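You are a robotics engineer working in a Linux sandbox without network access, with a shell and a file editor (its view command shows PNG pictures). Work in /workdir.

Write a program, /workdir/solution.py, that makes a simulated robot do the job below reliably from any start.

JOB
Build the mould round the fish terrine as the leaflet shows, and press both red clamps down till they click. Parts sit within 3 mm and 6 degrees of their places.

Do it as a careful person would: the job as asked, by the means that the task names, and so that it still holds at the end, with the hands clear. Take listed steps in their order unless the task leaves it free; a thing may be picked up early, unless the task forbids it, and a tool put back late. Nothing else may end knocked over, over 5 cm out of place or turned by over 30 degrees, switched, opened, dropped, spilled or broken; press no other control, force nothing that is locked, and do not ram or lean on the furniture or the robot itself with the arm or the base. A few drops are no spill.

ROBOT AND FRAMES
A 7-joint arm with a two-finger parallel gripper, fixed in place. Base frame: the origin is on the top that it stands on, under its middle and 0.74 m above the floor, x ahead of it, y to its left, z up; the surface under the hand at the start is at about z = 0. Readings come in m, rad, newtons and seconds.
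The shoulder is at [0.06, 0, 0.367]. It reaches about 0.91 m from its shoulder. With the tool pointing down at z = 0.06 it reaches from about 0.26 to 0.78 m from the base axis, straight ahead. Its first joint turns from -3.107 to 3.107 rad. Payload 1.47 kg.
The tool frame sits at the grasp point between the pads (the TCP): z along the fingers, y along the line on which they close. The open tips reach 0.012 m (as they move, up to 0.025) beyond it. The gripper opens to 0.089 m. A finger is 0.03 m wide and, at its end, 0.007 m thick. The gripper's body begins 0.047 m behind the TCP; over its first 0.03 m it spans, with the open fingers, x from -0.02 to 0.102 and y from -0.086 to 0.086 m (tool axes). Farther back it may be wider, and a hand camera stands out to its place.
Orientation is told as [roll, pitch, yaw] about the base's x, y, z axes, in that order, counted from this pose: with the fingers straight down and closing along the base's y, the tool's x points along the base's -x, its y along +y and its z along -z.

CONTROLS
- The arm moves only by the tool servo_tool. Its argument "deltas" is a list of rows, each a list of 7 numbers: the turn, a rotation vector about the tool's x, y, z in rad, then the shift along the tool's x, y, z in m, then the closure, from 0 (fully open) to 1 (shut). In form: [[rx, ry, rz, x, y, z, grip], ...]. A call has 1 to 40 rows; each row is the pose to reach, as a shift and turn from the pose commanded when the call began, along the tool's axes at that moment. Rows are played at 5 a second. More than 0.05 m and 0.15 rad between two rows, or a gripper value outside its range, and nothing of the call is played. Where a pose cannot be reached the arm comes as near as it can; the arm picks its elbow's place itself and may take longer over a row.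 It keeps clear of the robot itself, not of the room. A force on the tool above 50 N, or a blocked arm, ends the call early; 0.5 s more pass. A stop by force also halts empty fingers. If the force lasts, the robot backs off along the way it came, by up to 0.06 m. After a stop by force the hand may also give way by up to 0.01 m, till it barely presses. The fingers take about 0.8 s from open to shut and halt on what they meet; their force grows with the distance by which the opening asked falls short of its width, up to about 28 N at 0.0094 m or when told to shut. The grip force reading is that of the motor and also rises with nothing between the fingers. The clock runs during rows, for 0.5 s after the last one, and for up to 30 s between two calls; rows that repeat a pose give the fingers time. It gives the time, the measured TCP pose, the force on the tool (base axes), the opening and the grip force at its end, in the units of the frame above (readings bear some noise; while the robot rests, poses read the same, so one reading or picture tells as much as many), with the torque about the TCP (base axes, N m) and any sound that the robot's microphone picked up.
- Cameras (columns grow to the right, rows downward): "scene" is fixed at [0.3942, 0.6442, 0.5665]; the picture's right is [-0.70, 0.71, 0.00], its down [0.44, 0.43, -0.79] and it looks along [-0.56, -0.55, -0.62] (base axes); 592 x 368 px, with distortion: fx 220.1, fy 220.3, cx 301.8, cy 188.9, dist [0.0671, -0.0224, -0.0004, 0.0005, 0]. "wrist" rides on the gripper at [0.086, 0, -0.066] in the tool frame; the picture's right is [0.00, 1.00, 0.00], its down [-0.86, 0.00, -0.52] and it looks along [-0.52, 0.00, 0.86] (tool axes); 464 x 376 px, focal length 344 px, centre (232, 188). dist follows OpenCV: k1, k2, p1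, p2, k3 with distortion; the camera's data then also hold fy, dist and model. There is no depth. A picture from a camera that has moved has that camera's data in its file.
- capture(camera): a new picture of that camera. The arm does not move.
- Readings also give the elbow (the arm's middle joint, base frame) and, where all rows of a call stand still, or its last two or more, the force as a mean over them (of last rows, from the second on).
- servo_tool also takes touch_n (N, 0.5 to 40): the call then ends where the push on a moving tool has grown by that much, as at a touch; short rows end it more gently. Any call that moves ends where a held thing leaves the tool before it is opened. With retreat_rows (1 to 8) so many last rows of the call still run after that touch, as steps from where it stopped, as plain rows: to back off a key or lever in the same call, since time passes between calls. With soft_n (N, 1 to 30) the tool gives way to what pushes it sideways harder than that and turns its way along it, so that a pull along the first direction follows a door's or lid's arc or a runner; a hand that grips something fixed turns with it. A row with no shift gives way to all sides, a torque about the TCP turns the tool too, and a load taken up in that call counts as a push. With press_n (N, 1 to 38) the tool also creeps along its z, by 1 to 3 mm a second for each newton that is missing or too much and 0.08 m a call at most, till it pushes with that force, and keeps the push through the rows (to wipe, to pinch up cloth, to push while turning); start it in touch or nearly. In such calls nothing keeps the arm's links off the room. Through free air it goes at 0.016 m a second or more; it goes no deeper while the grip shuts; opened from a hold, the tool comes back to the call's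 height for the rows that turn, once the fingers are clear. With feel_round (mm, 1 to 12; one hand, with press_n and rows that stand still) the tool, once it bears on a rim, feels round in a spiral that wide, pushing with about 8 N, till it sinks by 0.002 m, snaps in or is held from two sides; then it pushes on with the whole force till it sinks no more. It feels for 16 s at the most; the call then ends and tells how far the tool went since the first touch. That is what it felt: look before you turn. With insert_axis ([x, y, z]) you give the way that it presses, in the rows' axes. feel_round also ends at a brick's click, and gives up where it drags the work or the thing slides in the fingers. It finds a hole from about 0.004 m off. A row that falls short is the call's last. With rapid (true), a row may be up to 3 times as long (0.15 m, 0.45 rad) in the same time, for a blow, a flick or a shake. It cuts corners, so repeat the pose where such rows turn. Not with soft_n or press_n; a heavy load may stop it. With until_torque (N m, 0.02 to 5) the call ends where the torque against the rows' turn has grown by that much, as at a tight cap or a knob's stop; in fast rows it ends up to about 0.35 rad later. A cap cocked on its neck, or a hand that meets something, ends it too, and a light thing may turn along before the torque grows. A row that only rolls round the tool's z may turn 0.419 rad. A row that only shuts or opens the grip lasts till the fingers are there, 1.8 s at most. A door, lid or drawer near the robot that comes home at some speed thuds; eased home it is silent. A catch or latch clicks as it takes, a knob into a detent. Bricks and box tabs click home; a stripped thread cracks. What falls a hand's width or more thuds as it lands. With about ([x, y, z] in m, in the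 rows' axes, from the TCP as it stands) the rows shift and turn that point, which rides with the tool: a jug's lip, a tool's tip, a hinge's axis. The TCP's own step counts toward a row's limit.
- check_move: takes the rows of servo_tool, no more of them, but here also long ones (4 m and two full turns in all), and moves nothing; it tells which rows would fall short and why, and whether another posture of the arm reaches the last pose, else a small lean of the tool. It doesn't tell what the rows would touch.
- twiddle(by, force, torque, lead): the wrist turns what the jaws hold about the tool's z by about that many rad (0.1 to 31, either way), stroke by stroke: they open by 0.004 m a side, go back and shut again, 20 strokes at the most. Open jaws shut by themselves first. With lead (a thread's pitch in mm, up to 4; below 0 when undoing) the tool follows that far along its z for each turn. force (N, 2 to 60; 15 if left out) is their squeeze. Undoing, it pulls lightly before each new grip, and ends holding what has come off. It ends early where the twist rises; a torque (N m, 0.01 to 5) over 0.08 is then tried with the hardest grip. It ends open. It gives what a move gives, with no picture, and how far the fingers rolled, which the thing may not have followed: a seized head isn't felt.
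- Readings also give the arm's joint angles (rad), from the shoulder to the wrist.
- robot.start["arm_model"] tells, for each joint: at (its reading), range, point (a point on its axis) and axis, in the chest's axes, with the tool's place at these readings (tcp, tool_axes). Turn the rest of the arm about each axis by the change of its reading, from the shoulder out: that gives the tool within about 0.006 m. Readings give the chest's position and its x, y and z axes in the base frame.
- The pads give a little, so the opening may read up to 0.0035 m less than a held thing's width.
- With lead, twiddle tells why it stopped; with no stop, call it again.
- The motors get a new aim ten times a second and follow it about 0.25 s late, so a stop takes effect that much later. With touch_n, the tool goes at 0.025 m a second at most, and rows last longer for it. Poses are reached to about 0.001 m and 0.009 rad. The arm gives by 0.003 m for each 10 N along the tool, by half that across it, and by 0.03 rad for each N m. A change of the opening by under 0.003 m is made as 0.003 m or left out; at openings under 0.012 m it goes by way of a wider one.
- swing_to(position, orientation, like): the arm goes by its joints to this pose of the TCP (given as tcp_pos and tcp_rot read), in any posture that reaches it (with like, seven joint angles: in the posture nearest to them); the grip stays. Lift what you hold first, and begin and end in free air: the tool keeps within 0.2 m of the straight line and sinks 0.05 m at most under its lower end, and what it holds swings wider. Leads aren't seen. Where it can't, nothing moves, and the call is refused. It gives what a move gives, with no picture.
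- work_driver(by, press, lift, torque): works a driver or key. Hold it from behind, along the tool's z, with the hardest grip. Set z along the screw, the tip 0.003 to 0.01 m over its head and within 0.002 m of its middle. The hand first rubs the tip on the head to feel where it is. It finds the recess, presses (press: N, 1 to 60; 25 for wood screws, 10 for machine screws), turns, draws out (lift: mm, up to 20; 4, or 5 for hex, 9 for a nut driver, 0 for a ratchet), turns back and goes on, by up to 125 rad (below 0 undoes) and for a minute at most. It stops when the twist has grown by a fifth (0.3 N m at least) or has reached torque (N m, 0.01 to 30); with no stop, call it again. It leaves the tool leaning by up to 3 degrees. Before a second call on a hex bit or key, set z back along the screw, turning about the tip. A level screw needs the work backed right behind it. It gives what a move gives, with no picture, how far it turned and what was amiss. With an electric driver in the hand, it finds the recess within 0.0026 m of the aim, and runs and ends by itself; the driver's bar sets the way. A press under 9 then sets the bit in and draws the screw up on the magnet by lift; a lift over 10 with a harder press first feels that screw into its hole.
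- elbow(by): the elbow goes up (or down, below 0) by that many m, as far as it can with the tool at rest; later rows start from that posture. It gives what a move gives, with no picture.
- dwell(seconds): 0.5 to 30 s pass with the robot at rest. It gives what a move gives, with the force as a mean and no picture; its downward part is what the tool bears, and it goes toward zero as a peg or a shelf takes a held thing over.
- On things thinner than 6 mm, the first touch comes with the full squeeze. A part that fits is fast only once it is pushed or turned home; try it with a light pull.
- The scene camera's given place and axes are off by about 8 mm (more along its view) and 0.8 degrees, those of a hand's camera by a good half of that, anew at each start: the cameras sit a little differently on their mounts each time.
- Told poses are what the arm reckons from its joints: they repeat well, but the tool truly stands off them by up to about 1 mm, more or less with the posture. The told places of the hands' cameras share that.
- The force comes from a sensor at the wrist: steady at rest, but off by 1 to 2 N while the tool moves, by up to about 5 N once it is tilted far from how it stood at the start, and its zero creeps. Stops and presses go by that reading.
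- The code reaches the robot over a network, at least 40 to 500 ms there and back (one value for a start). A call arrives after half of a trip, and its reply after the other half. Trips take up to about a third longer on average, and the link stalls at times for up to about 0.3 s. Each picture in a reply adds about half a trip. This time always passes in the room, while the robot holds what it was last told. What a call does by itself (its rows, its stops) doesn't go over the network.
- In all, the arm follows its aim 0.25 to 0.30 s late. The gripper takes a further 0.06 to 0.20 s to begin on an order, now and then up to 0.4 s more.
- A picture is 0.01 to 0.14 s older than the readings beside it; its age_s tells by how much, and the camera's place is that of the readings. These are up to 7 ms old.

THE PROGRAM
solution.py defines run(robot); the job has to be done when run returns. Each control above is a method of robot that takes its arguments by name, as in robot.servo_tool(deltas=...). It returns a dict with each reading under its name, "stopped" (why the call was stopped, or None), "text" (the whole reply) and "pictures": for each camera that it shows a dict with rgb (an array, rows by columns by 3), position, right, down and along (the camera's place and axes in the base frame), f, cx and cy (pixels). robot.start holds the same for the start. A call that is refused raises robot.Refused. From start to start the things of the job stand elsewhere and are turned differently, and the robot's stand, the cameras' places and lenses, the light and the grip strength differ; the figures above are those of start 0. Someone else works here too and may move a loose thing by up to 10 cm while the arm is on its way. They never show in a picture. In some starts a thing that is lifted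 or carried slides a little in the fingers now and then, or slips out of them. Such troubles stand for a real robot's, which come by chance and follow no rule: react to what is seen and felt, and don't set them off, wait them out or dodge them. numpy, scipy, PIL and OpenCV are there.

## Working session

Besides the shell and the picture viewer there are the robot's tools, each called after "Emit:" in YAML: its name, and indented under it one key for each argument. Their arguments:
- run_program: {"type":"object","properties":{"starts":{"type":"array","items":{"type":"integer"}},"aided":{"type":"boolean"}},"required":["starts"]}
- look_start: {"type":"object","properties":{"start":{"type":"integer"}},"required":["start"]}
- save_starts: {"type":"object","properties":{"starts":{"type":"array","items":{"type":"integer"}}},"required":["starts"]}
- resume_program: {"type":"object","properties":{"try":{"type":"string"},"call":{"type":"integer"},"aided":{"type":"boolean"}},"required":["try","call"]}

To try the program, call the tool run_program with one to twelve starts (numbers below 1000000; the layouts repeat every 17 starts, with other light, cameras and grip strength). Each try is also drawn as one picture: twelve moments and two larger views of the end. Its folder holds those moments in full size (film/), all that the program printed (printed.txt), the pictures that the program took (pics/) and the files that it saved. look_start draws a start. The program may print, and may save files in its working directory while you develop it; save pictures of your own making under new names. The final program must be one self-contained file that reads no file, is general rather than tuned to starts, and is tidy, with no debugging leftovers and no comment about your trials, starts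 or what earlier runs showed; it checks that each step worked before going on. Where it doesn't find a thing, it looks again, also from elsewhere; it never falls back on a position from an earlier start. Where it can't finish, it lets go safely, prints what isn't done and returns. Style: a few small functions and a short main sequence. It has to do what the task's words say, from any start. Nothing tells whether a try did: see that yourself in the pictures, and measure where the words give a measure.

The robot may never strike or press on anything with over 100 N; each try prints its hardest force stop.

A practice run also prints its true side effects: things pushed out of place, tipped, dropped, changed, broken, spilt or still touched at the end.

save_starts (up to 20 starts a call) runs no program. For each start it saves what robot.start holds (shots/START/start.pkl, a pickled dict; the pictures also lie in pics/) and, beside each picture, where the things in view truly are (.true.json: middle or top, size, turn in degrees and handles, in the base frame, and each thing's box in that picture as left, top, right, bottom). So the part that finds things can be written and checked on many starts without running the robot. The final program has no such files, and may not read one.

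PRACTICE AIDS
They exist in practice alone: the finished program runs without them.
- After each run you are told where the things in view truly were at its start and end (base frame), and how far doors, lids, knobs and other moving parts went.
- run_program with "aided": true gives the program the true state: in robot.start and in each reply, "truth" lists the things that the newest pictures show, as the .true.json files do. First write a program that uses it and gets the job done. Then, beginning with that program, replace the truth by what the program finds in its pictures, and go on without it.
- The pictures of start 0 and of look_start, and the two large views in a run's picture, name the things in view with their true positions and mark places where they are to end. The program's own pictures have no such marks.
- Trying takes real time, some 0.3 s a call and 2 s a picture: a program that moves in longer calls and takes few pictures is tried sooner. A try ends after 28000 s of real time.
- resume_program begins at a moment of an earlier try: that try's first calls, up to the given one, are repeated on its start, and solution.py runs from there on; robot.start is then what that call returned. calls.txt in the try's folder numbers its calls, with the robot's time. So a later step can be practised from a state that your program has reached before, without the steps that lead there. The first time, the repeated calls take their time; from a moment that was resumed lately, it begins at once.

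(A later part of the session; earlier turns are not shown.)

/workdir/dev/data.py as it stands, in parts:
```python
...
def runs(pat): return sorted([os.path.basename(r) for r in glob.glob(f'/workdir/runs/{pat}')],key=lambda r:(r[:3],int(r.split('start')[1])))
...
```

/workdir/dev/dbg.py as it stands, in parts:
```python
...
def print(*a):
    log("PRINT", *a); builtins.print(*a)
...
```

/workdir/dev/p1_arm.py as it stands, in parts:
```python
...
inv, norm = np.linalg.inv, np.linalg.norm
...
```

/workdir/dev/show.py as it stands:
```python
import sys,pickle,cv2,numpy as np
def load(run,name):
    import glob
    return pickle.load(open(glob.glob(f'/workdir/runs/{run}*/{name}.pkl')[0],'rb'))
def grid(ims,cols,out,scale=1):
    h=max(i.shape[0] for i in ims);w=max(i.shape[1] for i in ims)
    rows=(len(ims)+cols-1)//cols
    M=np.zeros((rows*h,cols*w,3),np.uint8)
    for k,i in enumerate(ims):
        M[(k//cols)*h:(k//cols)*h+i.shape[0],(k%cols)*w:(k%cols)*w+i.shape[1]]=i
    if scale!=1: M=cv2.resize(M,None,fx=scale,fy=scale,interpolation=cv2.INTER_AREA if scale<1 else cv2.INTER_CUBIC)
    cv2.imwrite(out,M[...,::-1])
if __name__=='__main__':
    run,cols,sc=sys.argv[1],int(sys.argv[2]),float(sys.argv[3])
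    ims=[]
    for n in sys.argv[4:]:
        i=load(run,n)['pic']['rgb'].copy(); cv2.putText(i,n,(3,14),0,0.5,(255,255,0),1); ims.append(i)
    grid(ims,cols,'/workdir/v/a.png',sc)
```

```bash
cd /workdir; sed -n 260,620p dev/p3_job.py
```

```text
        for flip, lean, goal in product((0, np.pi), (0, -0.15, 0.15, -0.3, 0.3), goals):
            grasp = grip.grasp(flip, lean)
            if len(goals) == 1 or norm(offset(level(pose), goal)[3:]) < 2.4:
                path = [p @ grasp for p in (lifted, pose, lifted, eased(lifted), at_height(goal, CARRY), goal)]
                joints, cost = self.arm.model.plan(lookouts(pose @ grasp) + path, self.arm.joints)
                cost += (8 if part.shape is BOARD or grip.stance == "lying" else 4) * abs(lean) + min(3, self.crowding(grip.room(pose @ grasp)))
                ways.append((cost, joints, grasp, goal))
        return [way[1:] for way in sorted(ways, key=lambda way: way[0])]

    def easiest(self, tools):
        """Which of these poses the hand best comes down to, and the joints to begin with."""
        plans = [self.arm.model.plan([eased(at_height(tool, ALOFT)), tool], self.arm.joints) for tool in tools]
        best = np.argmin([cost for _, cost in plans])
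        return tools[best], plans[best][0]

    # moving

    def rise(self):
        """Lifts the empty hand clear of everything."""
        if self.arm.aim[2, 3] < 0.17:
            self.arm.move(at_height(self.arm.aim, 0.17))
        if self.arm.aim[2, 3] < ALOFT - 0.01:
            self.arm.move(eased(at_height(self.arm.aim, ALOFT)))

    def pull_tray(self, terrine, tool):
        """Draws the tray away from the robot's stand until the hand has room at the terrine."""
        tray = self.seek(TRAY, self.tray, 0.12, height=0)
        tray = tray if (inv(tray) @ terrine)[1, 3] < 0 else tray @ REVERSED
        need = next((d for d in np.arange(0.005, 0.04, 0.005) if self.arm.reaches(shift(*d * tray[:3, 1]) @ tool)), 0.04)
        pull = shift(*(need + 0.004) * tray[:3, 1])
        side = np.sign((inv(tray) @ self.base)[0, 3])
        rim, joints = self.easiest([tray @ shift(0.123 * side, 0.03, 0.007 + tip_reach(0)) @ turn(z=angle) @ DOWN
                                    for angle in (np.pi / 2, -np.pi / 2)])
        self.arm.jaws(0.024)
        if not (self.arm.swing(eased(at_height(rim, ALOFT)), joints) and self.arm.move(shift(z=0.12) @ rim)
                and self.arm.move(shift(z=0.02) @ rim) and self.arm.move(rim, touch_n=5)):
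            raise Mishap("the tray's rim is out of reach")
        if self.arm.jaws(0) > 0.001:
            self.arm.move(pull @ rim, speed=0.02)
            self.loose = [(shape, pose if shape in (LONG_PLATE, END_PLATE) else pull @ pose) for shape, pose in self.loose]
        self.arm.jaws(0.02)
        return pull @ terrine

    def reach_for(self, part, pose, ways):
        """Swings above a part for the first way that leaves the hand room, gripping higher if need be."""
        for up in np.arange(0, part.shape.half[2] - part.grip.tips[2, 3] - 0.014, 0.005):
            for joints, grasp, goal in ways[:6]:
                tool = shift(z=up) @ pose @ grasp
                if self.arm.reaches(tool) and self.arm.swing(lookouts(tool)[0], joints):
                    return inv(pose) @ tool, goal
        raise Trouble(f"the {part.shape.name} is out of reach")

    def approach(self, part, guess, seat):
        """Brings the open hand up to a part; gives the part's pose, the grip, the grasp and where it is to go."""
        shape, tracked = part.shape, False
        for _ in range(6):
            self.rise()
            self.arm.jaws(part.grip.wide)
            guess = guess if roll_of(guess) > -0.3 else guess @ REVERSED
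            if roll_of(guess) > 0.3 and not tracked:
                self.track_racks()
                tracked = True
            grip = self.grip_for(part, guess)
            held = squared(shape, grip, guess)
            goals = [self.propped(shape)] if grip.stance == "lying" else [self.base @ seat, self.base @ seat @ REVERSED]
            ways = self.ways(part, grip, held, goals)
            if shape is TERRINE and not self.pulled and not self.arm.reaches(held @ ways[0][1]):
                self.pulled, guess = True, self.pull_tray(guess, held @ ways[0][1])
                continue
            grasp, goal = self.reach_for(part, held, ways)
            pose, views = self.examine(shape, guess, held @ grasp, seat[2, 3] if self.in_mould(guess) else REST)
            if pose is None:
                guess = self.seek(shape, guess, 0.2, fallen=True)
                continue
            step, guess = offset(guess, pose), pose
            if norm(step[:3]) < 0.02 and norm(step[3:]) < 0.3:
                self.arm.jaws(grip.wide)
                for back in (0.1, 0.05):
                    self.arm.move(squared(shape, grip, pose) @ grasp @ shift(z=-back), **caution(pose))
                views.append(self.look())
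                if fit(views[-1:], shape, [pose], LEVEL / 6)[1] > 0.12:
                    give = LEVEL if grip.stance == "standing" else ASKEW
                    return refine(views, shape, pose, give / 3)[0], grip, grasp, goal
        raise Trouble(f"the {shape.name} does not stay where it was seen")

    def carry(self, part, tool, **options):
        """Moves with a part in the fingers; False if something ended the move early."""
        arrived = self.arm.move(tool, **options)
        if self.arm.reply["opening"] < part.grip.squeeze + 0.001 or "left the tool" in str(self.arm.reply["stopped"]):
            self.taken_at = None
            raise Mishap(f"the {part.shape.name} slipped out")
        return arrived

    def drag(self, part, pose, tool):
        """Slides a part that lies flat toward more room, with the closed finger tips on it."""
        space = np.array([2 * part.shape.half[0] + 0.01, 0.08, part.shape.half[2] + 0.05])
        steps = [shift(0.03 * np.cos(a), 0.03 * np.sin(a)) for a in np.arange(8) * np.pi / 4]
        step = min(steps, key=lambda step: self.crowding([(step @ pose @ part.shape.middle, space)]))
        self.arm.jaws(0)
        self.arm.move(tool @ shift(z=-0.035))
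        self.arm.move(tool, touch_n=2)
        self.arm.move(step @ self.arm.aim, speed=0.02, press_n=2)
        return step @ pose

    def pick(self, part, found, grip, grasp):
        """Takes a part and lifts it straight up; gives the grasp as it came about."""
        pose = squared(part.shape, grip, found)
        floor = {"standing": part.floor * self.in_mould(pose), "leaning": 0.008, "lying": 0}[grip.stance]
        tool = grip.above(floor, pose @ grasp)
        if not self.arm.move(tool, touch_n=4):
            if norm((self.arm.pose - tool)[:3, 3]) > 0.005:
                self.snags += [box[:3, 3] for box, _ in finger_covers(self.arm.pose, grip.wide)[:2]]
                self.arm.move(tool @ shift(z=-0.06))
                raise Mishap(f"the fingers met something at the {part.shape.name}")
            tool = self.arm.pose @ shift(z=-0.001)
            self.arm.move(tool)
        opening = self.arm.jaws(grip.squeeze)
        if opening < grip.squeeze + 0.001 or not -0.0035 < opening - grip.width < 0.01:
            raise Mishap(f"the fingers missed the {part.shape.name}")
        self.taken_at, grasp = tool, grasp @ shift(*offset(pose @ grasp, tool)[:3] * (1, 0, 1))
        if grip.stance == "leaning":                    # it rises about its lower edge
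            pose = found @ turn(x=roll_of(pose) - roll_of(found))
            self.taken_at = pose @ grasp
            self.carry(part, self.taken_at, speed=0.04)
        self.carry(part, at_height(pose, CARRY) @ grasp, speed=0.06)
        self.carry(part, eased(at_height(pose, CARRY)) @ grasp)
        return grasp

    def haul(self, part, goal, grasp):
        """Brings the held part above its goal: straight, or by the joints where the arm can't follow that way."""
        tool = at_height(goal, CARRY) @ grasp
        if not self.carry(part, tool):
            aloft = eased(at_height(tool, ALOFT + 0.05))
            self.carry(part, eased(at_height(self.arm.aim, ALOFT + 0.05)))
            self.arm.swing(aloft, self.arm.model.plan([aloft, tool, goal @ grasp], self.arm.joints)[0])
            self.carry(part, tool)
            if norm((self.arm.pose - tool)[:3, 3]) > 0.03:
                raise Trouble(f"the place for the {part.shape.name} is out of reach")

    def park(self, part, goal, grasp):
        """Lays a part that lay flat on the drainer's holders."""
        self.haul(part, goal, grasp)
        self.carry(part, shift(z=0.035) @ goal @ grasp)
        self.carry(part, shift(z=-0.003) @ goal @ grasp, touch_n=3)
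        self.release()
        return goal

    def align(self, part, seat, grasp):
        """Measures the held part and the base; gives the tool's goal and how far the part hangs below it."""
        view, middle = self.look(), part.shape.middle
        meant, held = self.arm.pose @ inv(grasp), self.in_hand(view, part, grasp)
        self.track_base([view], (part.shape, held))
        slide = offset(meant @ middle, held @ middle)
        swing = slide[4] - np.clip(slide[4], -0.1, 0.1)
        slide[4] -= swing
        return self.base @ seat @ middle @ inv(nudge(slide)) @ inv(middle) @ grasp, abs(swing) * part.shape.half[0]

    def put(self, part, seat, grasp):
        """Lowers the held part into its seat by touch and lets go; tries a little aside if it is blocked."""
        self.haul(part, self.base @ seat, grasp)
        goal, droop = self.align(part, seat, grasp)
        self.carry(part, at_height(goal, self.arm.aim[2, 3]))
        for x, y in ((0, 0), (0, 0), (0, 1), (0, -1), (1, 0), (-1, 0)):
            self.carry(part, shift(z=part.clear + droop) @ goal)
            goal, droop = self.align(part, seat, grasp)
            goal = shift(*(self.base @ seat)[:3, :3] @ (0.002 * x, 0.0015 * y, 0)) @ goal
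            self.carry(part, shift(z=part.clear + droop) @ goal)
            self.carry(part, part.grip.above(part.floor, shift(z=-0.004) @ goal), touch_n=part.touch)
            if self.arm.pose[2, 3] < part.grip.above(part.floor, goal)[2, 3] + droop + part.lead_in:
                return self.release()
        self.put_back()
        raise Mishap(f"the {part.shape.name} did not go in")

    def release(self):
        self.taken_at = None
        self.arm.jaws(self.arm.reply["opening"] + 0.012)
        self.arm.move(self.arm.aim @ shift(z=-0.06))

    def put_back(self):
        """Sets whatever the hand holds down where it was taken."""
        if self.taken_at is not None:
            above = shift(z=CARRY) @ self.taken_at
            self.arm.move(at_height(self.arm.aim, above[2, 3]))
            self.arm.move(above)
            self.arm.move(self.taken_at, touch_n=3)
            self.release()

    def seated(self, part, seat, grasp):
        """Looks at a part just set down; gives its pose and whether it sits in its place."""
        shape = part.shape
        pose, views = self.examine(shape, self.base @ seat, self.base @ seat @ grasp, seat[2, 3])
        if pose is None:
            return self.base @ seat, False
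        self.track_base(views, (shape, pose))
        miss = abs(offset(self.base @ seat @ shape.middle, pose @ shape.middle))
        aside = max(miss[0], miss[1] + miss[5] * shape.half[0] / 2)
        return pose, aside < part.play and miss[2] < 0.003 and max(miss[3:]) < 0.08

    def choose(self, shape):
        """Takes a part off the list of the loose ones: one in the mould first, then one that stands, the outer one first."""
        ranks = [(self.in_mould(pose), pose[2, 2] > 0.9, -norm((pose - self.drainer @ LEDGE)[:2, 3]), k)
                 for k, (other, pose) in enumerate(self.loose) if other is shape]
        return self.loose.pop(max(ranks)[-1])[1]

    def advance(self, part, seat, may_drag):
        """Takes a loose part one stage on toward its seat; gives its pose if it isn't there yet."""
        pose, grip, grasp, goal = self.approach(part, self.choose(part.shape), seat)
        if grip.stance == "lying":
            if may_drag and self.crowding(grip.room(pose @ grasp)):
                return self.drag(part, pose, pose @ shift(x=-grip.tips[0, 3]) @ grasp)
            return self.park(part, goal, self.pick(part, pose, grip, grasp))
        seat, grasp = facing(seat, inv(self.base) @ goal), self.pick(part, pose, grip, grasp)
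        self.put(part, seat, grasp)
        pose, sits = self.seated(part, seat, grasp)
        if not sits:
            return pose
        self.built.append((part.shape, seat))
        return None

    def install(self, part, seat):
        """Brings a loose part to its seat, anew after a slip or if it ends out of place."""
        self.snags = []
        for attempt in range(14):
            try:
                pose = self.advance(part, seat, may_drag=attempt % 3 < 2)
            except Mishap as mishap:
                print(f"{mishap}; trying again")
                self.arm.jaws(min(FULL_OPENING, max(self.arm.reply["opening"] + 0.01, part.grip.wide)))
                pose = self.seek(part.shape, self.arm.pose, 0.2, fallen=True)
            if pose is None:
                return
            self.loose.append((part.shape, pose))
        raise Trouble(f"the {part.shape.name} does not come to sit in its place")

    def press(self, seat):
        """Presses a clamp down with the closed fingers until it clicks."""
        self.rise()
        self.arm.jaws(0)
        bar = at_height(self.base @ seat, CLAMP_TOP + tip_reach(0))
        top, joints = self.easiest([bar @ turn(z=k * np.pi / 2) @ DOWN for k in range(4)])
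        if not (self.arm.swing(eased(at_height(top, ALOFT)), joints) and self.arm.move(shift(z=0.05) @ top)
                and self.arm.move(shift(z=0.008) @ top)):
            raise Trouble("a clamp is out of reach for pressing")
        self.arm.move(shift(z=-0.004) @ top, touch_n=3)
        for newtons in (18, 26, 34):
            self.arm.push(newtons)
            if "snap" in self.arm.heard:
                self.arm.move(shift(z=0.05) @ top)
                return
        raise Trouble("a clamp does not click")


def run(robot):
    bench = Bench(robot)
    steps = [(part, seat) for part in PARTS for seat in part.seats]
    try:
        bench.survey()
        while steps:
            part, seat = steps[0]
            bench.arm.heard = ""
            bench.install(part, seat)
            if part.shape is CLAMP:
                bench.press(seat)
            steps.pop(0)
    except (Trouble, robot.Refused) as trouble:
        print(f"Stopped: {trouble}. Not done: {', '.join(part.shape.name for part, _ in steps)}.")
        bench.put_back()
    bench.rise()
```

```bash
cd /workdir; cat dev/dbg.py; cat dev/build.sh dev/sum.sh; grep -v -E "    fit|  base" runs/033_start22/log.txt | awk -F'[][|]' '$2>=78 && $2<=120' | cut -c1-220
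```

```text
# ---- dev hooks
import pickle, builtins, time
np.set_printoptions(precision=4, suppress=True, linewidth=170)
NAMES = {"mould base": "mould base", "terrine": "fish terrine", "long plate": "long side plate", "end plate": "end plate",
         "pressing board": "pressing board", "clamp": "bridge clamp", "tray": "terrine tray", "drainer": "plate drainer"}
LOG, STATE = [], dict(n=0, tag="survey", truth=[], bench=None, calls=0)
def log(*a):
    LOG.append(f"[{STATE['n']}|{STATE['bench'].arm.reply['t']:.0f}s] " + " ".join(map(str, a)))
    open("log.txt", "w").write("\n".join(LOG) + "\n")
def print(*a):
    log("PRINT", *a); builtins.print(*a)
def vs_truth(shape, pose):
    ts = [t for t in STATE["truth"] if t["name"] == NAMES[shape.name] and "size" in t]
    if pose is None or not ts: return None
    c = apply(pose, np.array([[0, 0, (ts[0]["size"][2]) / 2]]))[0]
    t = min(ts, key=lambda t: norm(t["centre"] - c))
    return f"""err {(1e3 * pose[:3, :3].T @ (c - t["centre"])).round(1)} {(np.degrees(heading(pose)) - t["yaw"] - 90 * (shape is CLAMP) + 90) % 180 - 90:.1f} tilt {np.degrees(np.arccos(min(1, pose[2, 2]))):.1f}/{t["tilt"]}"""
def wrap(cls, name, after=None, before=None):
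    f = getattr(cls, name)
    def g(self, *a, **k):
        if before: before(self, *a, **k)
        r = f(self, *a, **k)
        if after: after(r, self, *a, **k)
        return r
    setattr(cls, name, g)
def look(self):
    o = self.robot.capture(camera="wrist"); STATE["n"] += 1
    STATE["truth"] = o.get("truth") or []
    pickle.dump(dict(pic=o["pictures"]["wrist"], truth=STATE["truth"], tool=self.arm.pose, opening=self.arm.reply["opening"], mount=self.mount, base=self.base,
                     things=[(s.name, p) for s, p in self.things()]), open(f"{STATE['n']:02d}_{STATE['tag']}.pkl", "wb"))
    return View(o["pictures"]["wrist"], finger_covers(self.arm.pose, self.arm.reply["opening"])).set_up(self.mount, self.covers())
Bench.look = look
_fit = fit
def fit(views, shape, poses, give):
    r = _fit(views, shape, poses, give); log("    fit", shape.name, len(views), round(r[1], 2), r[0][:3, 3], round(heading(r[0]), 3), round(np.arccos(min(1, r[0][2, 2])), 3)); return r
tag = lambda t: (lambda self, part, *a, **k: STATE.update(tag=part.shape.name.split()[0].replace("pressing", "board") + "_" + t))
wrap(Bench, "__init__", lambda r, self, *a: STATE.update(bench=self))
wrap(Bench, "survey", lambda r, self: log("mount", offset(np.eye(4), self.mount), "base", self.base[:2, 3], round(heading(self.base), 3)))
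wrap(Bench, "approach", lambda r, self, part, *a: log("approach", part.shape.name, vs_truth(part.shape, r[0]), r[1].stance, r[1].tips[:3, 3], "tool z", (r[0] @ r[2])[:3, 2].round(2), self.arm.joints.round(1)), tag("find"))
wrap(Bench, "pick", lambda r, self, part, *a: log("picked", self.arm.reply["opening"], self.arm.reply["contact_force"]))
wrap(Bench, "park", lambda r, self, part, *a: log("PROPPED", part.shape.name))
wrap(Bench, "seek", lambda r, self, shape, *a, **k: log("seek", shape.name, vs_truth(shape, r)))
wrap(Arm, "jaws", lambda r, self, o: o == 0 and log("  shut", r, self.reply["contact_force"]))
wrap(Bench, "put", lambda r, self, part, *a: log("put"), tag("put"))
wrap(Bench, "in_hand", lambda r, self, v, part, grasp: log("  in hand", offset(self.arm.pose @ inv(grasp), r), vs_truth(part.shape, r)))
wrap(Bench, "track_base", lambda r, self, *a: log("  base", vs_truth(BASE, self.base)))
wrap(Bench, "seated", lambda r, self, part, seat, g: log("SEATED" if r[1] else "!! NOT SEATED", part.shape.name, offset(self.base @ seat, r[0]), vs_truth(part.shape, r[0])), tag("check"))
wrap(Bench, "pull_tray", lambda r, self, t, *a: log("PULLED", r[:2, 3] - t[:2, 3]))
wrap(Arm, "move", lambda r, self, pose, **k: (not r or "touch_n" in k or "press_n" in k) and log("  move", r, k, (self.pose[:3, 3] - pose[:3, 3]), self.reply["opening"], str(self.reply["stopped"])[11:50], self.reply.get("heard")))
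wrap(Arm, "swing", lambda r, self, pose, *a: r or log("  !! swing failed", pose[:3, 3]))
wrap(Arm, "push", lambda r, self, n: log("  push", n, round(self.pose[2, 3] - 0.0245, 4), self.heard))
_plan = Kinematics.plan
_ways = Bench.ways
def ways(self, *a):
    costs = []
    Kinematics.plan = lambda *b: (lambda r: (costs.append(r[1]), r)[1])(_plan(*b))
    t = time.process_time(); r = _ways(self, *a); Kinematics.plan = _plan
    log("  ways", np.sort(costs)[:3].round(1), round(time.process_time() - t, 1)); return r
Bench.ways = ways
wrap(Bench, "drag", lambda r, self, part, pose, tool: log("!! DRAGGED", (r - pose)[:2, 3]))
_note = Arm.note
def note(self, reply):
    if STATE["bench"] and "above 50" in str(reply.get("stopped")): log("!! FORCE", reply["stopped"][:80])
    return _note(self, reply)
Arm.note = note
cd /workdir; cat dev/p1_arm.py dev/p2_eye.py dev/p3_job.py > solution.py
[ "$1" = final ] || cat dev/dbg.py >> solution.py
python -c "import solution"
# anomalies in the logs of a run
for d in /workdir/runs/$1_*; do echo "== $(basename $d) $(tail -1 $d/log.txt | cut -d' ' -f1) touches $(grep -c "move .*touch_n" $d/log.txt) snaps $(grep -c "push.*snap" $d/log.txt)"; grep -E "PRINT|!!|PROPPED|PULLED|move False (\{\}|\{'speed)" $d/log.txt | cut -c1-${2:-150}; done
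[78|624s]   in hand [0.0002 0.0006 0.0011 0.0058 0.     0.0055] err [ 0.4 -0.5  0.4] 0.7 tilt 0.4/1
[78|628s]   move False {'touch_n': 3.0} [0.0005 0.0004 0.0048] 0.0237 row 3: the force on the tool changed by None
[78|631s] put
[80|639s] SEATED pressing board [-0.0002 -0.0006  0.      0.      0.     -0.001 ] err [ 0.4 -0.4  0. ] -0.2 tilt 0.0/0
[80|644s]   ways [1.7 1.8 2.1] 2.5
[83|668s] approach clamp err [ 0.1  3.7 -0.5] -0.3 tilt 0.0/6 standing [0.    0.    0.072] tool z [ 0.21  0.2  -0.96] [-1.   0.5 -0.4  2.1 -2.5 -0.8  0.6]
[83|672s]   move True {'touch_n': 4} [-0.0007 -0.0003 -0.0004] 0.04  None
[83|674s]   shut 0.0141 [0.4, 0.2, 0.3]
[83|678s] picked 0.0141 [-0.1, 0.3, -1.0]
[84|682s]   in hand [-0.      0.0061 -0.0052  0.0686 -0.     -0.    ] err [-1.4  3.5 -3.5] -0.2 tilt 4.0/2
[85|685s]   in hand [-0.      0.0059 -0.0055  0.0581 -0.     -0.    ] err [-1.2  2.7 -3.5] -0.2 tilt 0.5/4
[85|689s]   move False {'touch_n': 8} [-0.0001 -0.0001  0.0144] 0.0141 row 2: the force on the tool changed by None
[86|690s]   in hand [-0.     -0.0081 -0.0034 -0.0856 -0.      0.    ] err [-0.7 -4.1 -1.9] 0.3 tilt 8.1/3
[86|694s]   move False {'touch_n': 8} [0.0002 0.0001 0.0125] 0.0141 row 2: the force on the tool changed by None
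[87|695s]   in hand [ 0.     -0.0082  0.0006 -0.082  -0.      0.    ] err [-0.3 -4.6  1.9] 0.1 tilt 0.4/5
[87|699s]   move False {'touch_n': 8} [-0.0016  0.0007  0.0024] 0.0141 row 3: the force on the tool changed by None
[87|702s] put
[89|710s] !! NOT SEATED clamp [0.001  0.0047 0.     0.     0.     0.0019] err [ 0.3 -3.7  1.5] 0.0 tilt 0.0/6
[89|716s]   ways [1.8 1.9 1.9] 2.6
[92|735s] approach clamp err [ 0.  -3.8  1.5] -0.1 tilt 0.0/6 standing [0.    0.    0.072] tool z [ 0.14  0.26 -0.96] [-0.4 -0.1 -0.1  2.8 -2.5 -0.5  1. ]
[92|738s]   move True {'touch_n': 4} [ 0.0001 -0.0005 -0.0008] 0.0397  None
[92|740s]   shut 0.0147 [-1.6, 3.0, 5.3]
[92|744s] picked 0.0141 [-0.1, 0.1, -0.8]
[93|746s]   in hand [-0.      0.0043 -0.0032  0.0468  0.     -0.    ] err [-0.9  1.5 -1.2] -0.2 tilt 2.6/1
[94|750s]   in hand [ 0.     -0.0077 -0.001  -0.0772 -0.     -0.    ] err [-1.1 -4.7  5.8] -0.2 tilt 7.3/3
[94|753s]   move False {'touch_n': 8} [ 0.0002 -0.0001  0.0208] 0.0141 row 2: the force on the tool changed by None
[95|754s]   in hand [-0.      0.0048 -0.0081  0.0556  0.     -0.    ] err [-0.9  1.7 -0.7] -0.3 tilt 8.0/5
[95|758s]   move False {'touch_n': 8} [-0.0001  0.0009  0.0172] 0.0141 row 2: the force on the tool changed by None
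[96|759s]   in hand [ 0.     -0.0082 -0.0081 -0.0848 -0.     -0.    ] err [-1.3 -4.6 -1.9] -0.3 tilt 7.8/2
[96|764s]   move True {'touch_n': 8} [-0.0016 -0.0006  0.0006] 0.0141  None
[96|768s] put
[98|776s] !! NOT SEATED clamp [0.0003 0.0033 0.     0.     0.     0.0009] err [ 1.6 -4.9  1.5] 0.0 tilt 0.0/7
[98|782s]   ways [1.8 1.9 1.9] 2.7
[101|802s] approach clamp err [ 0.2 -5.   1.5] -0.1 tilt 0.0/7 standing [0.    0.    0.072] tool z [ 0.14  0.26 -0.96] [-0.4 -0.1 -0.1  2.8 -2.5 -0.5  1. ]
[101|805s]   move True {'touch_n': 4} [-0.0003 -0.0001 -0.0006] 0.0403  None
[101|807s]   shut 0.0147 [-4.1, 0.4, 5.3]
[101|812s] picked 0.0141 [-0.1, 0.2, -0.8]
[102|813s]   in hand [-0.      0.0027 -0.0019  0.0251  0.      0.    ] err [-0.6  1.4  6.7] 0.1 tilt 1.3/1
[103|817s]   in hand [-0.      0.004  -0.0037  0.0445  0.      0.    ] err [-0.6  2.4  4.5] 0.1 tilt 1.1/2
[103|820s]   move False {'touch_n': 8} [0.0005 0.0001 0.023 ] 0.0141 row 2: the force on the tool changed by None
[104|821s]   in hand [-0.     -0.008  -0.0074 -0.0842  0.      0.    ] err [-0.3 -4.9  0.5] 0.2 tilt 7.4/2
[104|825s]   move False {'touch_n': 8} [-0.0011  0.0005  0.0185] 0.0141 row 2: the force on the tool changed by None
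[105|826s]   in hand [-0.     -0.0077 -0.0022 -0.0807  0.     -0.    ] err [-0.8 -4.3  6.1] -0.1 tilt 0.5/6
[105|830s]   move False {'touch_n': 8} [-0.0011 -0.0002  0.0058] 0.0141 row 3: the force on the tool changed by None
[105|834s] put
[107|842s] !! NOT SEATED clamp [0.0006 0.0034 0.     0.     0.     0.0014] err [ 0.8 -4.4  1.5] 0.0 tilt 0.0/7
[107|847s]   ways [1.8 1.9 1.9] 2.5
[110|867s] approach clamp err [ 0.7 -4.8  1.5] -0.2 tilt 0.0/7 standing [0.    0.    0.072] tool z [ 0.14  0.26 -0.96] [-0.4 -0.1 -0.1  2.8 -2.5 -0.5  1. ]
[110|870s]   move True {'touch_n': 4} [-0.0001  0.0001 -0.0009] 0.04  None
[110|872s]   shut 0.0147 [-2.7, 0.5, 2.9]
[110|877s] picked 0.0141 [-0.2, 0.0, -0.9]
[111|878s]   in hand [ 0.     -0.0082 -0.0012 -0.0861  0.      0.    ] err [ 1.7 -5.4  0.3] -0.2 tilt 4.9/1
[112|882s]   in hand [ 0.      0.0055 -0.0066  0.0697  0.     -0.    ] err [ 1.1  1.  -4.7] -0.2 tilt 8.8/6
[112|886s]   move False {'touch_n': 8} [-0.0002 -0.0001  0.0136] 0.0141 row 2: the force on the tool changed by None
[113|887s]   in hand [ 0.     -0.0076 -0.0013 -0.0778 -0.     -0.    ] err [ 1.1 -4.1  0.9] -0.1 tilt 8.6/3
[113|891s]   move False {'touch_n': 8} [ 0.0002 -0.0001  0.0151] 0.0141 row 2: the force on the tool changed by None
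[114|892s]   in hand [ 0.     -0.008  -0.0022 -0.0835 -0.     -0.    ] err [ 1.  -4.4 -0.5] -0.3 tilt 0.5/5
[114|896s]   move True {'touch_n': 8} [-0.0014  0.0005 -0.0003] 0.0141  None
[114|899s] put
[116|907s] SEATED clamp [-0.0015 -0.0021  0.      0.      0.      0.0019] err [-0.3 -8.1  0.5] 0.0 tilt 0.0/11
[116|913s]   shut 0.0 [-0.2, 0.0, -0.2]
[116|922s]   move False {'touch_n': 3} [-0.0002 -0.0004  0.0036] 0.0 row 2: the force on the tool changed by None
[116|924s]   push 18 0.1087 
[116|927s]   push 26 0.1086 
[116|930s]   push 34 0.1084 
[116|930s] PRINT Stopped: a clamp does not click. Not done: clamp, clamp.
[116|931s]   move False {} [-0.0024  0.0004 -0.0103] 0.0  None
```

```bash
cd /workdir; grep -v -E "  base" runs/033_start19/log.txt | awk -F'[][|]' '$2>=84 && $2<=112' | cut -c1-220
```

```text
[84|581s]     fit pressing board 1 0.81 [ 0.4314 -0.1712  0.101 ] -0.103 0.005
[84|581s]   in hand [-0.0008 -0.0001  0.0008  0.0021 -0.     -0.    ] err [-1.7  0.5  1. ] 0.1 tilt 0.3/0
[84|581s]     fit mould base 1 0.58 [ 0.4319 -0.1716  0.    ] 3.036 0.0
[84|584s]   move False {'touch_n': 3.0} [0.0001 0.0003 0.0046] 0.0236 row 3: the force on the tool changed by None
[84|588s] put
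[86|596s]     fit pressing board 2 0.87 [ 0.4327 -0.1716  0.076 ] -0.103 0.0
[86|596s]     fit mould base 2 0.75 [ 0.4322 -0.1713  0.    ] 3.037 0.0
[86|596s] SEATED pressing board [ 0.0005 -0.0002 -0.      0.      0.      0.0013] err [-0.4  0.4  0. ] 0.1 tilt 0.0/0
[86|600s]   ways [1.2 1.3 1.4] 5.8
[88|618s]     fit clamp 2 0.49 [ 0.1586 -0.3554  0.004 ] 0.015 0.0
[88|618s]     fit clamp 2 0.69 [ 0.1587 -0.3606  0.0036] 0.016 0.061
[88|618s]     fit clamp 2 0.69 [ 0.1587 -0.3606  0.0036] 0.016 0.061
[89|625s]     fit clamp 1 0.65 [ 0.1588 -0.3609  0.0037] 0.016 0.061
[89|625s] approach clamp err [ 0.7  0.1 -0.9] -0.1 tilt 3.5/3 standing [0.    0.    0.072] tool z [ 0.   -0.06 -1.  ] [-1.3  0.  -0.1  2.6  0.   0.5  1.8]
[89|628s]   move True {'touch_n': 4} [ 0.0006 -0.0001 -0.0001] 0.04  None
[89|630s]   shut 0.014 [-0.3, 0.1, -0.3]
[89|634s] picked 0.014 [-0.3, 0.0, -1.4]
[90|639s]     fit clamp 1 0.26 [ 0.3829 -0.1663  0.1348] 1.465 0.003
[90|639s]     fit clamp 1 0.31 [ 0.3829 -0.1663  0.1293] 1.465 0.001
[90|639s]   in hand [ 0.     -0.0005 -0.0001  0.0031  0.      0.    ] err [ 0.8 -0.9 -0.7] -0.1 tilt 0.2/0
[90|639s]     fit mould base 1 0.68 [ 0.433  -0.1704  0.    ] 3.043 0.0
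[91|642s]     fit clamp 1 0.25 [ 0.3828 -0.1658  0.0482] 1.471 0.003
[91|642s]     fit clamp 1 0.23 [ 0.3829 -0.1658  0.0491] 1.471 0.001
[91|642s]   in hand [ 0.  0.  0.  0. -0.  0.] err [ 1.3  0.2 -0.6] 0.3 tilt 0.0/0
[91|642s]     fit mould base 1 0.48 [ 0.4334 -0.1712  0.    ] 3.036 0.0
[91|646s]   move True {'touch_n': 8} [0.0003 0.0001 0.0012] 0.014  None
[91|649s] put
[93|657s]     fit clamp 2 0.73 [ 0.3841 -0.166   0.018 ] 1.464 0.0
[93|657s]     fit mould base 2 0.64 [ 0.4332 -0.1707  0.    ] 3.038 0.0
[93|657s] SEATED clamp [-0.0004 -0.0007  0.      0.      0.     -0.0032] err [ 1.  -0.   0.5] -0.1 tilt 0.0/0
[93|662s]   shut 0.0 [-0.3, 0.2, -0.4]
[93|668s]   move False {'touch_n': 3} [0.0003 0.0005 0.0038] 0.0 row 2: the force on the tool changed by None
[93|671s]   push 18 0.1093 snap
[93|672s]   move False {} [-0.0028  0.0004 -0.0082] 0.0  None
[93|676s]   ways [1.  1.  1.1] 5.2
[95|693s]     fit clamp 2 0.54 [ 0.1589 -0.4065  0.004 ] 0.016 0.0
[95|693s]     fit clamp 2 0.68 [ 0.16   -0.4122  0.0038] 0.016 0.068
[95|693s]     fit clamp 2 0.68 [ 0.16   -0.4122  0.0038] 0.016 0.068
[96|700s]     fit clamp 1 0.56 [ 0.1598 -0.4122  0.0038] 0.014 0.068
[96|700s] approach clamp err [ 0.3  1.  -0.8] -0.1 tilt 3.9/4 standing [0.    0.    0.072] tool z [ 0.01 -0.07 -1.  ] [-1.   0.2 -0.3  2.4  0.1  0.6 -1.4]
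[96|704s]   move True {'touch_n': 4} [-0.     -0.0002  0.0002] 0.04  None
[96|706s]   shut 0.014 [-0.2, 0.0, -0.5]
[96|710s] picked 0.014 [-0.3, -0.2, -1.3]
[97|715s]     fit clamp 1 0.25 [ 0.4814 -0.1754  0.133 ] 1.464 0.031
[97|715s]     fit clamp 1 0.34 [ 0.482  -0.1755  0.1257] 1.464 0.002
[97|715s]   in hand [ 0.      0.0004 -0.009  -0.0019  0.      0.    ] err [-0.6  1.1  9.2] -0.1 tilt 0.1/1
[97|715s]     fit mould base 1 0.72 [ 0.4329 -0.1712  0.    ] 3.035 0.0
[98|718s]     fit clamp 1 0.32 [ 0.4819 -0.1761  0.0543] 1.464 0.002
[98|718s]     fit clamp 1 0.36 [ 0.4893 -0.1769  0.0486] 1.464 0.065
[98|718s]   in hand [-0.      0.0006 -0.0027 -0.0039 -0.      0.    ] err [-1.2  1.1 15.8] -0.1 tilt 0.1/1
[98|718s]     fit mould base 1 0.53 [ 0.4325 -0.172   0.    ] 3.036 0.0
[98|721s]   move False {'touch_n': 8} [ 0.0001 -0.0003  0.0196] 0.014 row 2: the force on the tool changed by None
[99|722s]     fit clamp 1 0.31 [ 0.4815 -0.176   0.048 ] 1.466 0.011
[99|722s]     fit clamp 1 0.39 [ 0.488  -0.1766  0.0416] 1.466 0.05
[99|722s]   in hand [ 0.     -0.006  -0.0085 -0.0575 -0.      0.    ] err [-0.3 -4.2  9.8] -0.0 tilt 2.8/1
[99|722s]     fit mould base 1 0.44 [ 0.4324 -0.1718  0.    ] 3.035 0.0
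[99|725s]   move False {'touch_n': 8} [ 0.0013 -0.0002  0.0277] 0.014 row 1: the force on the tool changed by None
[100|726s]     fit clamp 1 0.31 [ 0.4764 -0.1758  0.0548] 1.463 0.055
[100|726s]     fit clamp 1 0.36 [ 0.4763 -0.1757  0.0484] 1.463 0.043
[100|726s]   in hand [ 0.     -0.0023 -0.0022 -0.0077 -0.      0.    ] err [ 0.3 -3.  16.4] -0.2 tilt 3.2/5
[100|726s]     fit mould base 1 0.5 [ 0.4325 -0.1715  0.    ] 3.035 0.0
[100|729s]   move False {'touch_n': 8} [-0.0011 -0.0002  0.034 ] 0.014 row 1: the force on the tool changed by None
[101|730s]     fit clamp 1 0.32 [ 0.4802 -0.1754  0.0516] 1.464 0.006
[101|730s]     fit clamp 1 0.36 [ 0.4846 -0.1758  0.0457] 1.464 0.054
[101|730s]   in hand [-0.     -0.0019  0.0007 -0.0031  0.     -0.    ] err [-0.  -4.3 19.1] -0.1 tilt 0.4/4
[101|730s]     fit mould base 1 0.48 [ 0.4324 -0.1718  0.    ] 3.035 0.0
[101|733s]   move False {'touch_n': 8} [ 0.0009 -0.0002  0.0338] 0.014 row 1: the force on the tool changed by None
[102|734s]     fit clamp 1 0.3 [ 0.4829 -0.177   0.0455] 1.465 0.01
[102|734s]     fit clamp 1 0.37 [ 0.4865 -0.1773  0.0399] 1.465 0.058
[102|734s]   in hand [ 0.     -0.0024 -0.0023 -0.0097  0.     -0.    ] err [-0.1 -7.7 14.9] -0.1 tilt 0.6/7
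[102|734s]     fit mould base 1 0.48 [ 0.4325 -0.1718  0.    ] 3.036 0.0
[102|738s]   move False {'touch_n': 8} [-0.0005  0.0004  0.0177] 0.014 row 2: the force on the tool changed by None
[103|739s]     fit clamp 1 0.26 [ 0.4775 -0.1741  0.0522] 1.465 0.015
[103|739s]     fit clamp 1 0.37 [ 0.4841 -0.1748  0.0419] 1.465 0.039
[103|739s]   in hand [ 0.     -0.0053 -0.0082 -0.0507  0.      0.    ] err [ 0.3 -8.7  9. ] -0.1 tilt 2.2/8
[103|739s]     fit mould base 1 0.5 [ 0.4325 -0.1716  0.    ] 3.035 0.0
[103|742s]   move False {'touch_n': 8} [0.     0.0003 0.0119] 0.014 row 2: the force on the tool changed by None
[103|746s] put
[105|754s]     fit clamp 2 0.47 [ 0.4785 -0.1775  0.018 ] 1.458 0.0
[105|754s]     fit clamp 2 0.68 [ 0.4694 -0.1763  0.0159] 1.466 0.109
[105|754s]     fit clamp 2 0.68 [ 0.4694 -0.1763  0.0159] 1.466 0.109
[105|754s]     fit mould base 2 0.7 [ 0.4327 -0.1712  0.    ] 3.035 0.0
[105|754s] !! NOT SEATED clamp [-0.0012  0.013  -0.0021  0.1083 -0.0066  0.002 ] err [ 0.8  0.7 -1. ] -0.0 tilt 6.2/6
[105|759s]   ways [0.8 0.8 0.9] 2.4
[107|771s]     fit clamp 2 0.36 [ 0.4765 -0.1769  0.018 ] 1.51 0.0
[107|771s]     fit clamp 2 0.7 [ 0.4696 -0.1761  0.0168] 1.465 0.11
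[107|771s]     fit clamp 2 0.7 [ 0.4696 -0.1761  0.0168] 1.464 0.11
[108|778s]     fit clamp 1 0.65 [ 0.4689 -0.176   0.0169] 1.466 0.11
[108|778s] approach clamp err [ 1.   0.5 -0. ] -0.0 tilt 6.3/6 standing [0.    0.    0.072] tool z [-0.11  0.02 -0.99] [-0.5  0.2  0.1  2.3 -0.   0.6 -1.9]
[108|780s]   move False {'touch_n': 4} [0.     0.0004 0.0205] 0.0404 row 3: the force on the tool changed by None
[108|782s] PRINT the fingers met something at the clamp; trying again
```

```bash
cd /workdir; cat dev/pics.py dev/data.py; ls runs/033_start22 | head -20; python dev/pics.py 4 0.9 033_start22:81,82,83,84,85,86,87,88,89 033_start19:97,98,99
```

```text
import sys; sys.path.insert(0,'/workdir/dev')
from data import *
cols,sc=int(sys.argv[1]),float(sys.argv[2]); ims=[]
for a in sys.argv[3:]:
    run,ns=a.split(':')
    for n in ns.split(','):
        d=shot(run,int(n)); i=d['pic']['rgb'].copy(); cv2.putText(i,run[4:]+' '+d['name'],(3,14),0,0.5,(255,255,0),1); ims.append(i)
grid(ims,cols,'/workdir/v/a.png',sc)
import glob,pickle,os,sys,numpy as np,cv2
sys.path.insert(0,'/workdir/dev')
from p1_arm import *
NAMES = dict(base="mould base", terrine="fish terrine", long="long side plate", end="end plate", board="pressing board", clamp="bridge clamp", tray="terrine tray",drainer="plate drainer")
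def shots(run,pat=''):
    out=[]
    for f in sorted(glob.glob(f'/workdir/runs/{run}/*{pat}*.pkl'),key=lambda f:int(os.path.basename(f).split('_')[0])):
        d=pickle.load(open(f,'rb'));d['name']=os.path.basename(f)[:-4];out.append(d)
    return out
def truths(d,kind):
    out=[]
    for t in d['truth']:
        if t['name']==NAMES[kind] and 'size' in t:
            p=shift(*t["centre"]) @ turn(z=np.radians(t["yaw"] + 90 * (kind == "clamp"))) @ shift(z=-t["size"][2] / 2)
            if all(norm(p[:3,3]-o[:3,3])>1e-3 for o in out): out.append(p)
    return out
def runs(pat): return sorted([os.path.basename(r) for r in glob.glob(f'/workdir/runs/{pat}')],key=lambda r:(r[:3],int(r.split('start')[1])))
exec(open('/workdir/dev/p2_eye.py').read())
np.set_printoptions(precision=4,suppress=True,linewidth=200)
SH=dict(base=BASE,terrine=TERRINE,long=LONG_PLATE,end=END_PLATE,board=BOARD,clamp=CLAMP,tray=TRAY,drainer=DRAINER)
def view(d,mount=np.eye(4),covers=()): return View(d['pic'],finger_covers(d['tool'],d['opening'])).set_up(mount,covers)
def draw(v,items,scale=2,reach=2):
    im=v.rgb.copy(); im[v.depth<5]=im[v.depth<5]*0.85+[25,0,25]
    im=cv2.resize(im.clip(0,255).astype(np.uint8),None,fx=scale,fy=scale,interpolation=cv2.INTER_CUBIC)
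    for shape,pose in items:
        e,found,n,c=v.match(shape,pose,reach);at=v.pixels(v.outline(e,pose)[0])
        for a,f,cc in zip(at,found,c):
            ok=norm(a-f)<1.2 and cc>8
            cv2.circle(im,tuple(np.int32(((a+.5)*scale-.5)*16)),16,(0,255,0) if ok else (255,0,255),-1,cv2.LINE_AA,4)
    return im
from show import grid

def err(T,P):
    o=offset(T,P)
    if abs(o[5])>1.6 or norm(o[3:])>1.6:o=offset(T,P@turn(z=np.pi))
    return o
BYNAME={s.name:s for s in SH.values()}
def dview(d,extra=(),things=True):
    return view(d,d['mount'],[b for n,p in d['things']*things for b in BYNAME[n].covers(p)]+list(extra))
def one(run,n): return shots(run,f'{n:02d}_')[0] if False else [d for d in shots(run) if int(d['name'].split('_')[0])==n][0]
def shot(run,n):
    f=glob.glob(f'/workdir/runs/{run}/{n:02d}_*.pkl')[0];d=pickle.load(open(f,'rb'));d['name']=os.path.basename(f)[:-4];return d
01_survey.pkl
02_survey.pkl
03_survey.pkl
04_survey.pkl
05_survey.pkl
06_survey.pkl
07_survey.pkl
08_survey.pkl
09_survey.pkl
100_clamp_find.pkl
101_clamp_find.pkl
102_clamp_put.pkl
103_clamp_put.pkl
104_clamp_put.pkl
105_clamp_put.pkl
106_clamp_check.pkl
107_clamp_check.pkl
108_clamp_find.pkl
109_clamp_find.pkl
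10_survey.pkl
```

View /workdir/v/a.png

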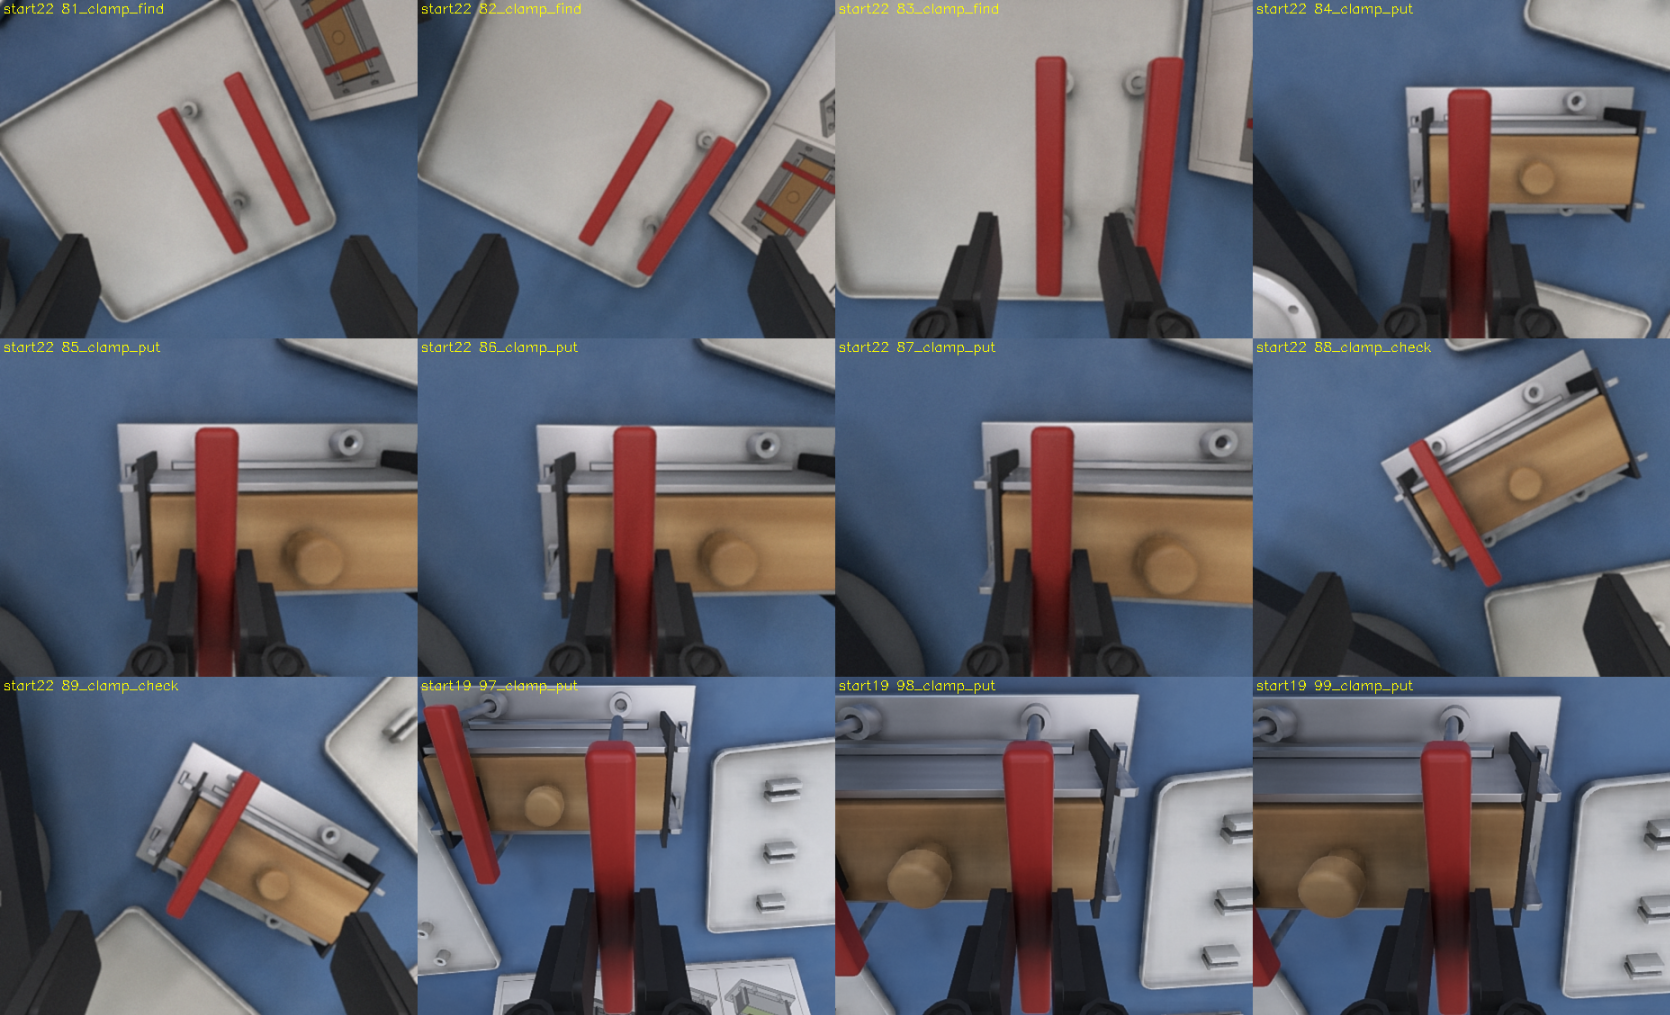

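```bash
cd /workdir; grep -n "def in_hand" -A16 dev/p3_old.py; cat > dev/clampstat.py <<'E'
import sys; sys.path.insert(0,'/workdir/dev')
from data import *
for r in runs('0[23]*'):
    prev=None
    for f in sorted(glob.glob(f'/workdir/runs/{r}/*clamp_put.pkl'),key=lambda f:int(os.path.basename(f).split('_')[0])):
        n=int(os.path.basename(f).split('_')[0])
        first = prev!=n-1; prev=n
        if not first: continue
        d=pickle.load(open(f,'rb'))
        ts=[t for t in d['truth'] if t['name']=='bridge clamp' and 'size' in t]
        if not ts: continue
        t=min(ts,key=lambda t:norm(np.array(t['centre'])-d['tool'][:3,3]))
        T=d['tool']; c=np.array(t['centre'])-T[:3,3]
        lean=np.arcsin(T[2,0]); y=c@T[:3,1]; xh=np.cross(T[:3,1],[0,0,-1]); 
        print(r,n,'lean %.2f'%lean,'y %.1f'%(y*1e3),'x %.1f'%(c@xh*1e3),'z %.1f'%(c[2]*1e3),'tilt',t['tilt'],'open',d['opening'])
E
OMP_NUM_THREADS=1 python dev/clampstat.py > /tmp/cs.txt; wc -l /tmp/cs.txt; awk '{y=$6; z=$10; if (y>1.3||y<-1.3||z<-53||z>-48||$12>1) print}' /tmp/cs.txt; awk '{print $4}' /tmp/cs.txt | sort | uniq -c
```

```text
180:    def in_hand(self, view, part, grasp):
181-        """The pose of the part that the fingers hold."""
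182-        meant, slack = self.arm.pose @ inv(grasp), np.array(part.slack)
183-        if not part.slack:
184-            return meant
185-        slid = scatter(part.shape, meant[None], slack, 6000)
186-        pose = find([view.set_up(self.mount)], part.shape, ([meant], (slack > 0) * ASKEW / 10),
187-                    (slid[slid[:, 2, 3] < meant[2, 3] + 0.001], slack / 6))
188-        return meant if pose is None else pose
189-
190-    # moving
191-
192-    def rise(self):
193-        """Lifts the empty hand clear of everything."""
194-        if self.arm.aim[2, 3] < 0.17:
195-            self.arm.move(at_height(self.arm.aim, 0.17))
196-        if self.arm.aim[2, 3] < ALOFT - 0.01:
64 /tmp/cs.txt
023_start38 81 lean -0.00 y -0.1 x 0.0 z -55.1 tilt 0 open 0.0141
023_start38 88 lean 0.00 y 0.3 x 0.4 z -55.9 tilt 0 open 0.0141
023_start40 89 lean -0.00 y -0.1 x 1.1 z -54.6 tilt 0 open 0.014
023_start43 76 lean -0.00 y -0.3 x -0.1 z -55.9 tilt 0 open 0.014
023_start44 69 lean 0.00 y -0.1 x 0.1 z -61.3 tilt 0 open 0.0139
031_start37 198 lean 0.00 y 18.1 x 1.4 z -52.9 tilt 28 open 0.0192
031_start38 246 lean -0.00 y 3.3 x -2.1 z -62.6 tilt 6 open 0.0144
031_start41 109 lean -0.00 y 0.7 x 1.7 z -53.5 tilt 0 open 0.014
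031_start41 128 lean 0.00 y 2.6 x 1.4 z -61.3 tilt 3 open 0.0144
032_start39 201 lean 0.30 y 0.1 x 6.0 z -53.0 tilt 3 open 0.014
032_start42 145 lean 0.00 y 1.2 x 0.1 z -58.0 tilt 1 open 0.014
033_start19 97 lean -0.00 y 0.5 x 0.6 z -68.9 tilt 1 open 0.014
033_start21 125 lean 0.00 y 0.4 x -0.9 z -50.5 tilt 2 open 0.014
033_start22 84 lean 0.30 y 0.8 x 5.9 z -52.0 tilt 2 open 0.0141
033_start22 93 lean 0.30 y -0.6 x 5.4 z -54.1 tilt 1 open 0.0141
033_start22 102 lean 0.30 y -0.3 x 5.1 z -60.6 tilt 1 open 0.0141
033_start22 111 lean 0.30 y -1.2 x 2.8 z -54.1 tilt 1 open 0.0141
     31 -0.00
      1 -0.30
     23 0.00
      2 0.01
      1 0.15
      6 0.30
```

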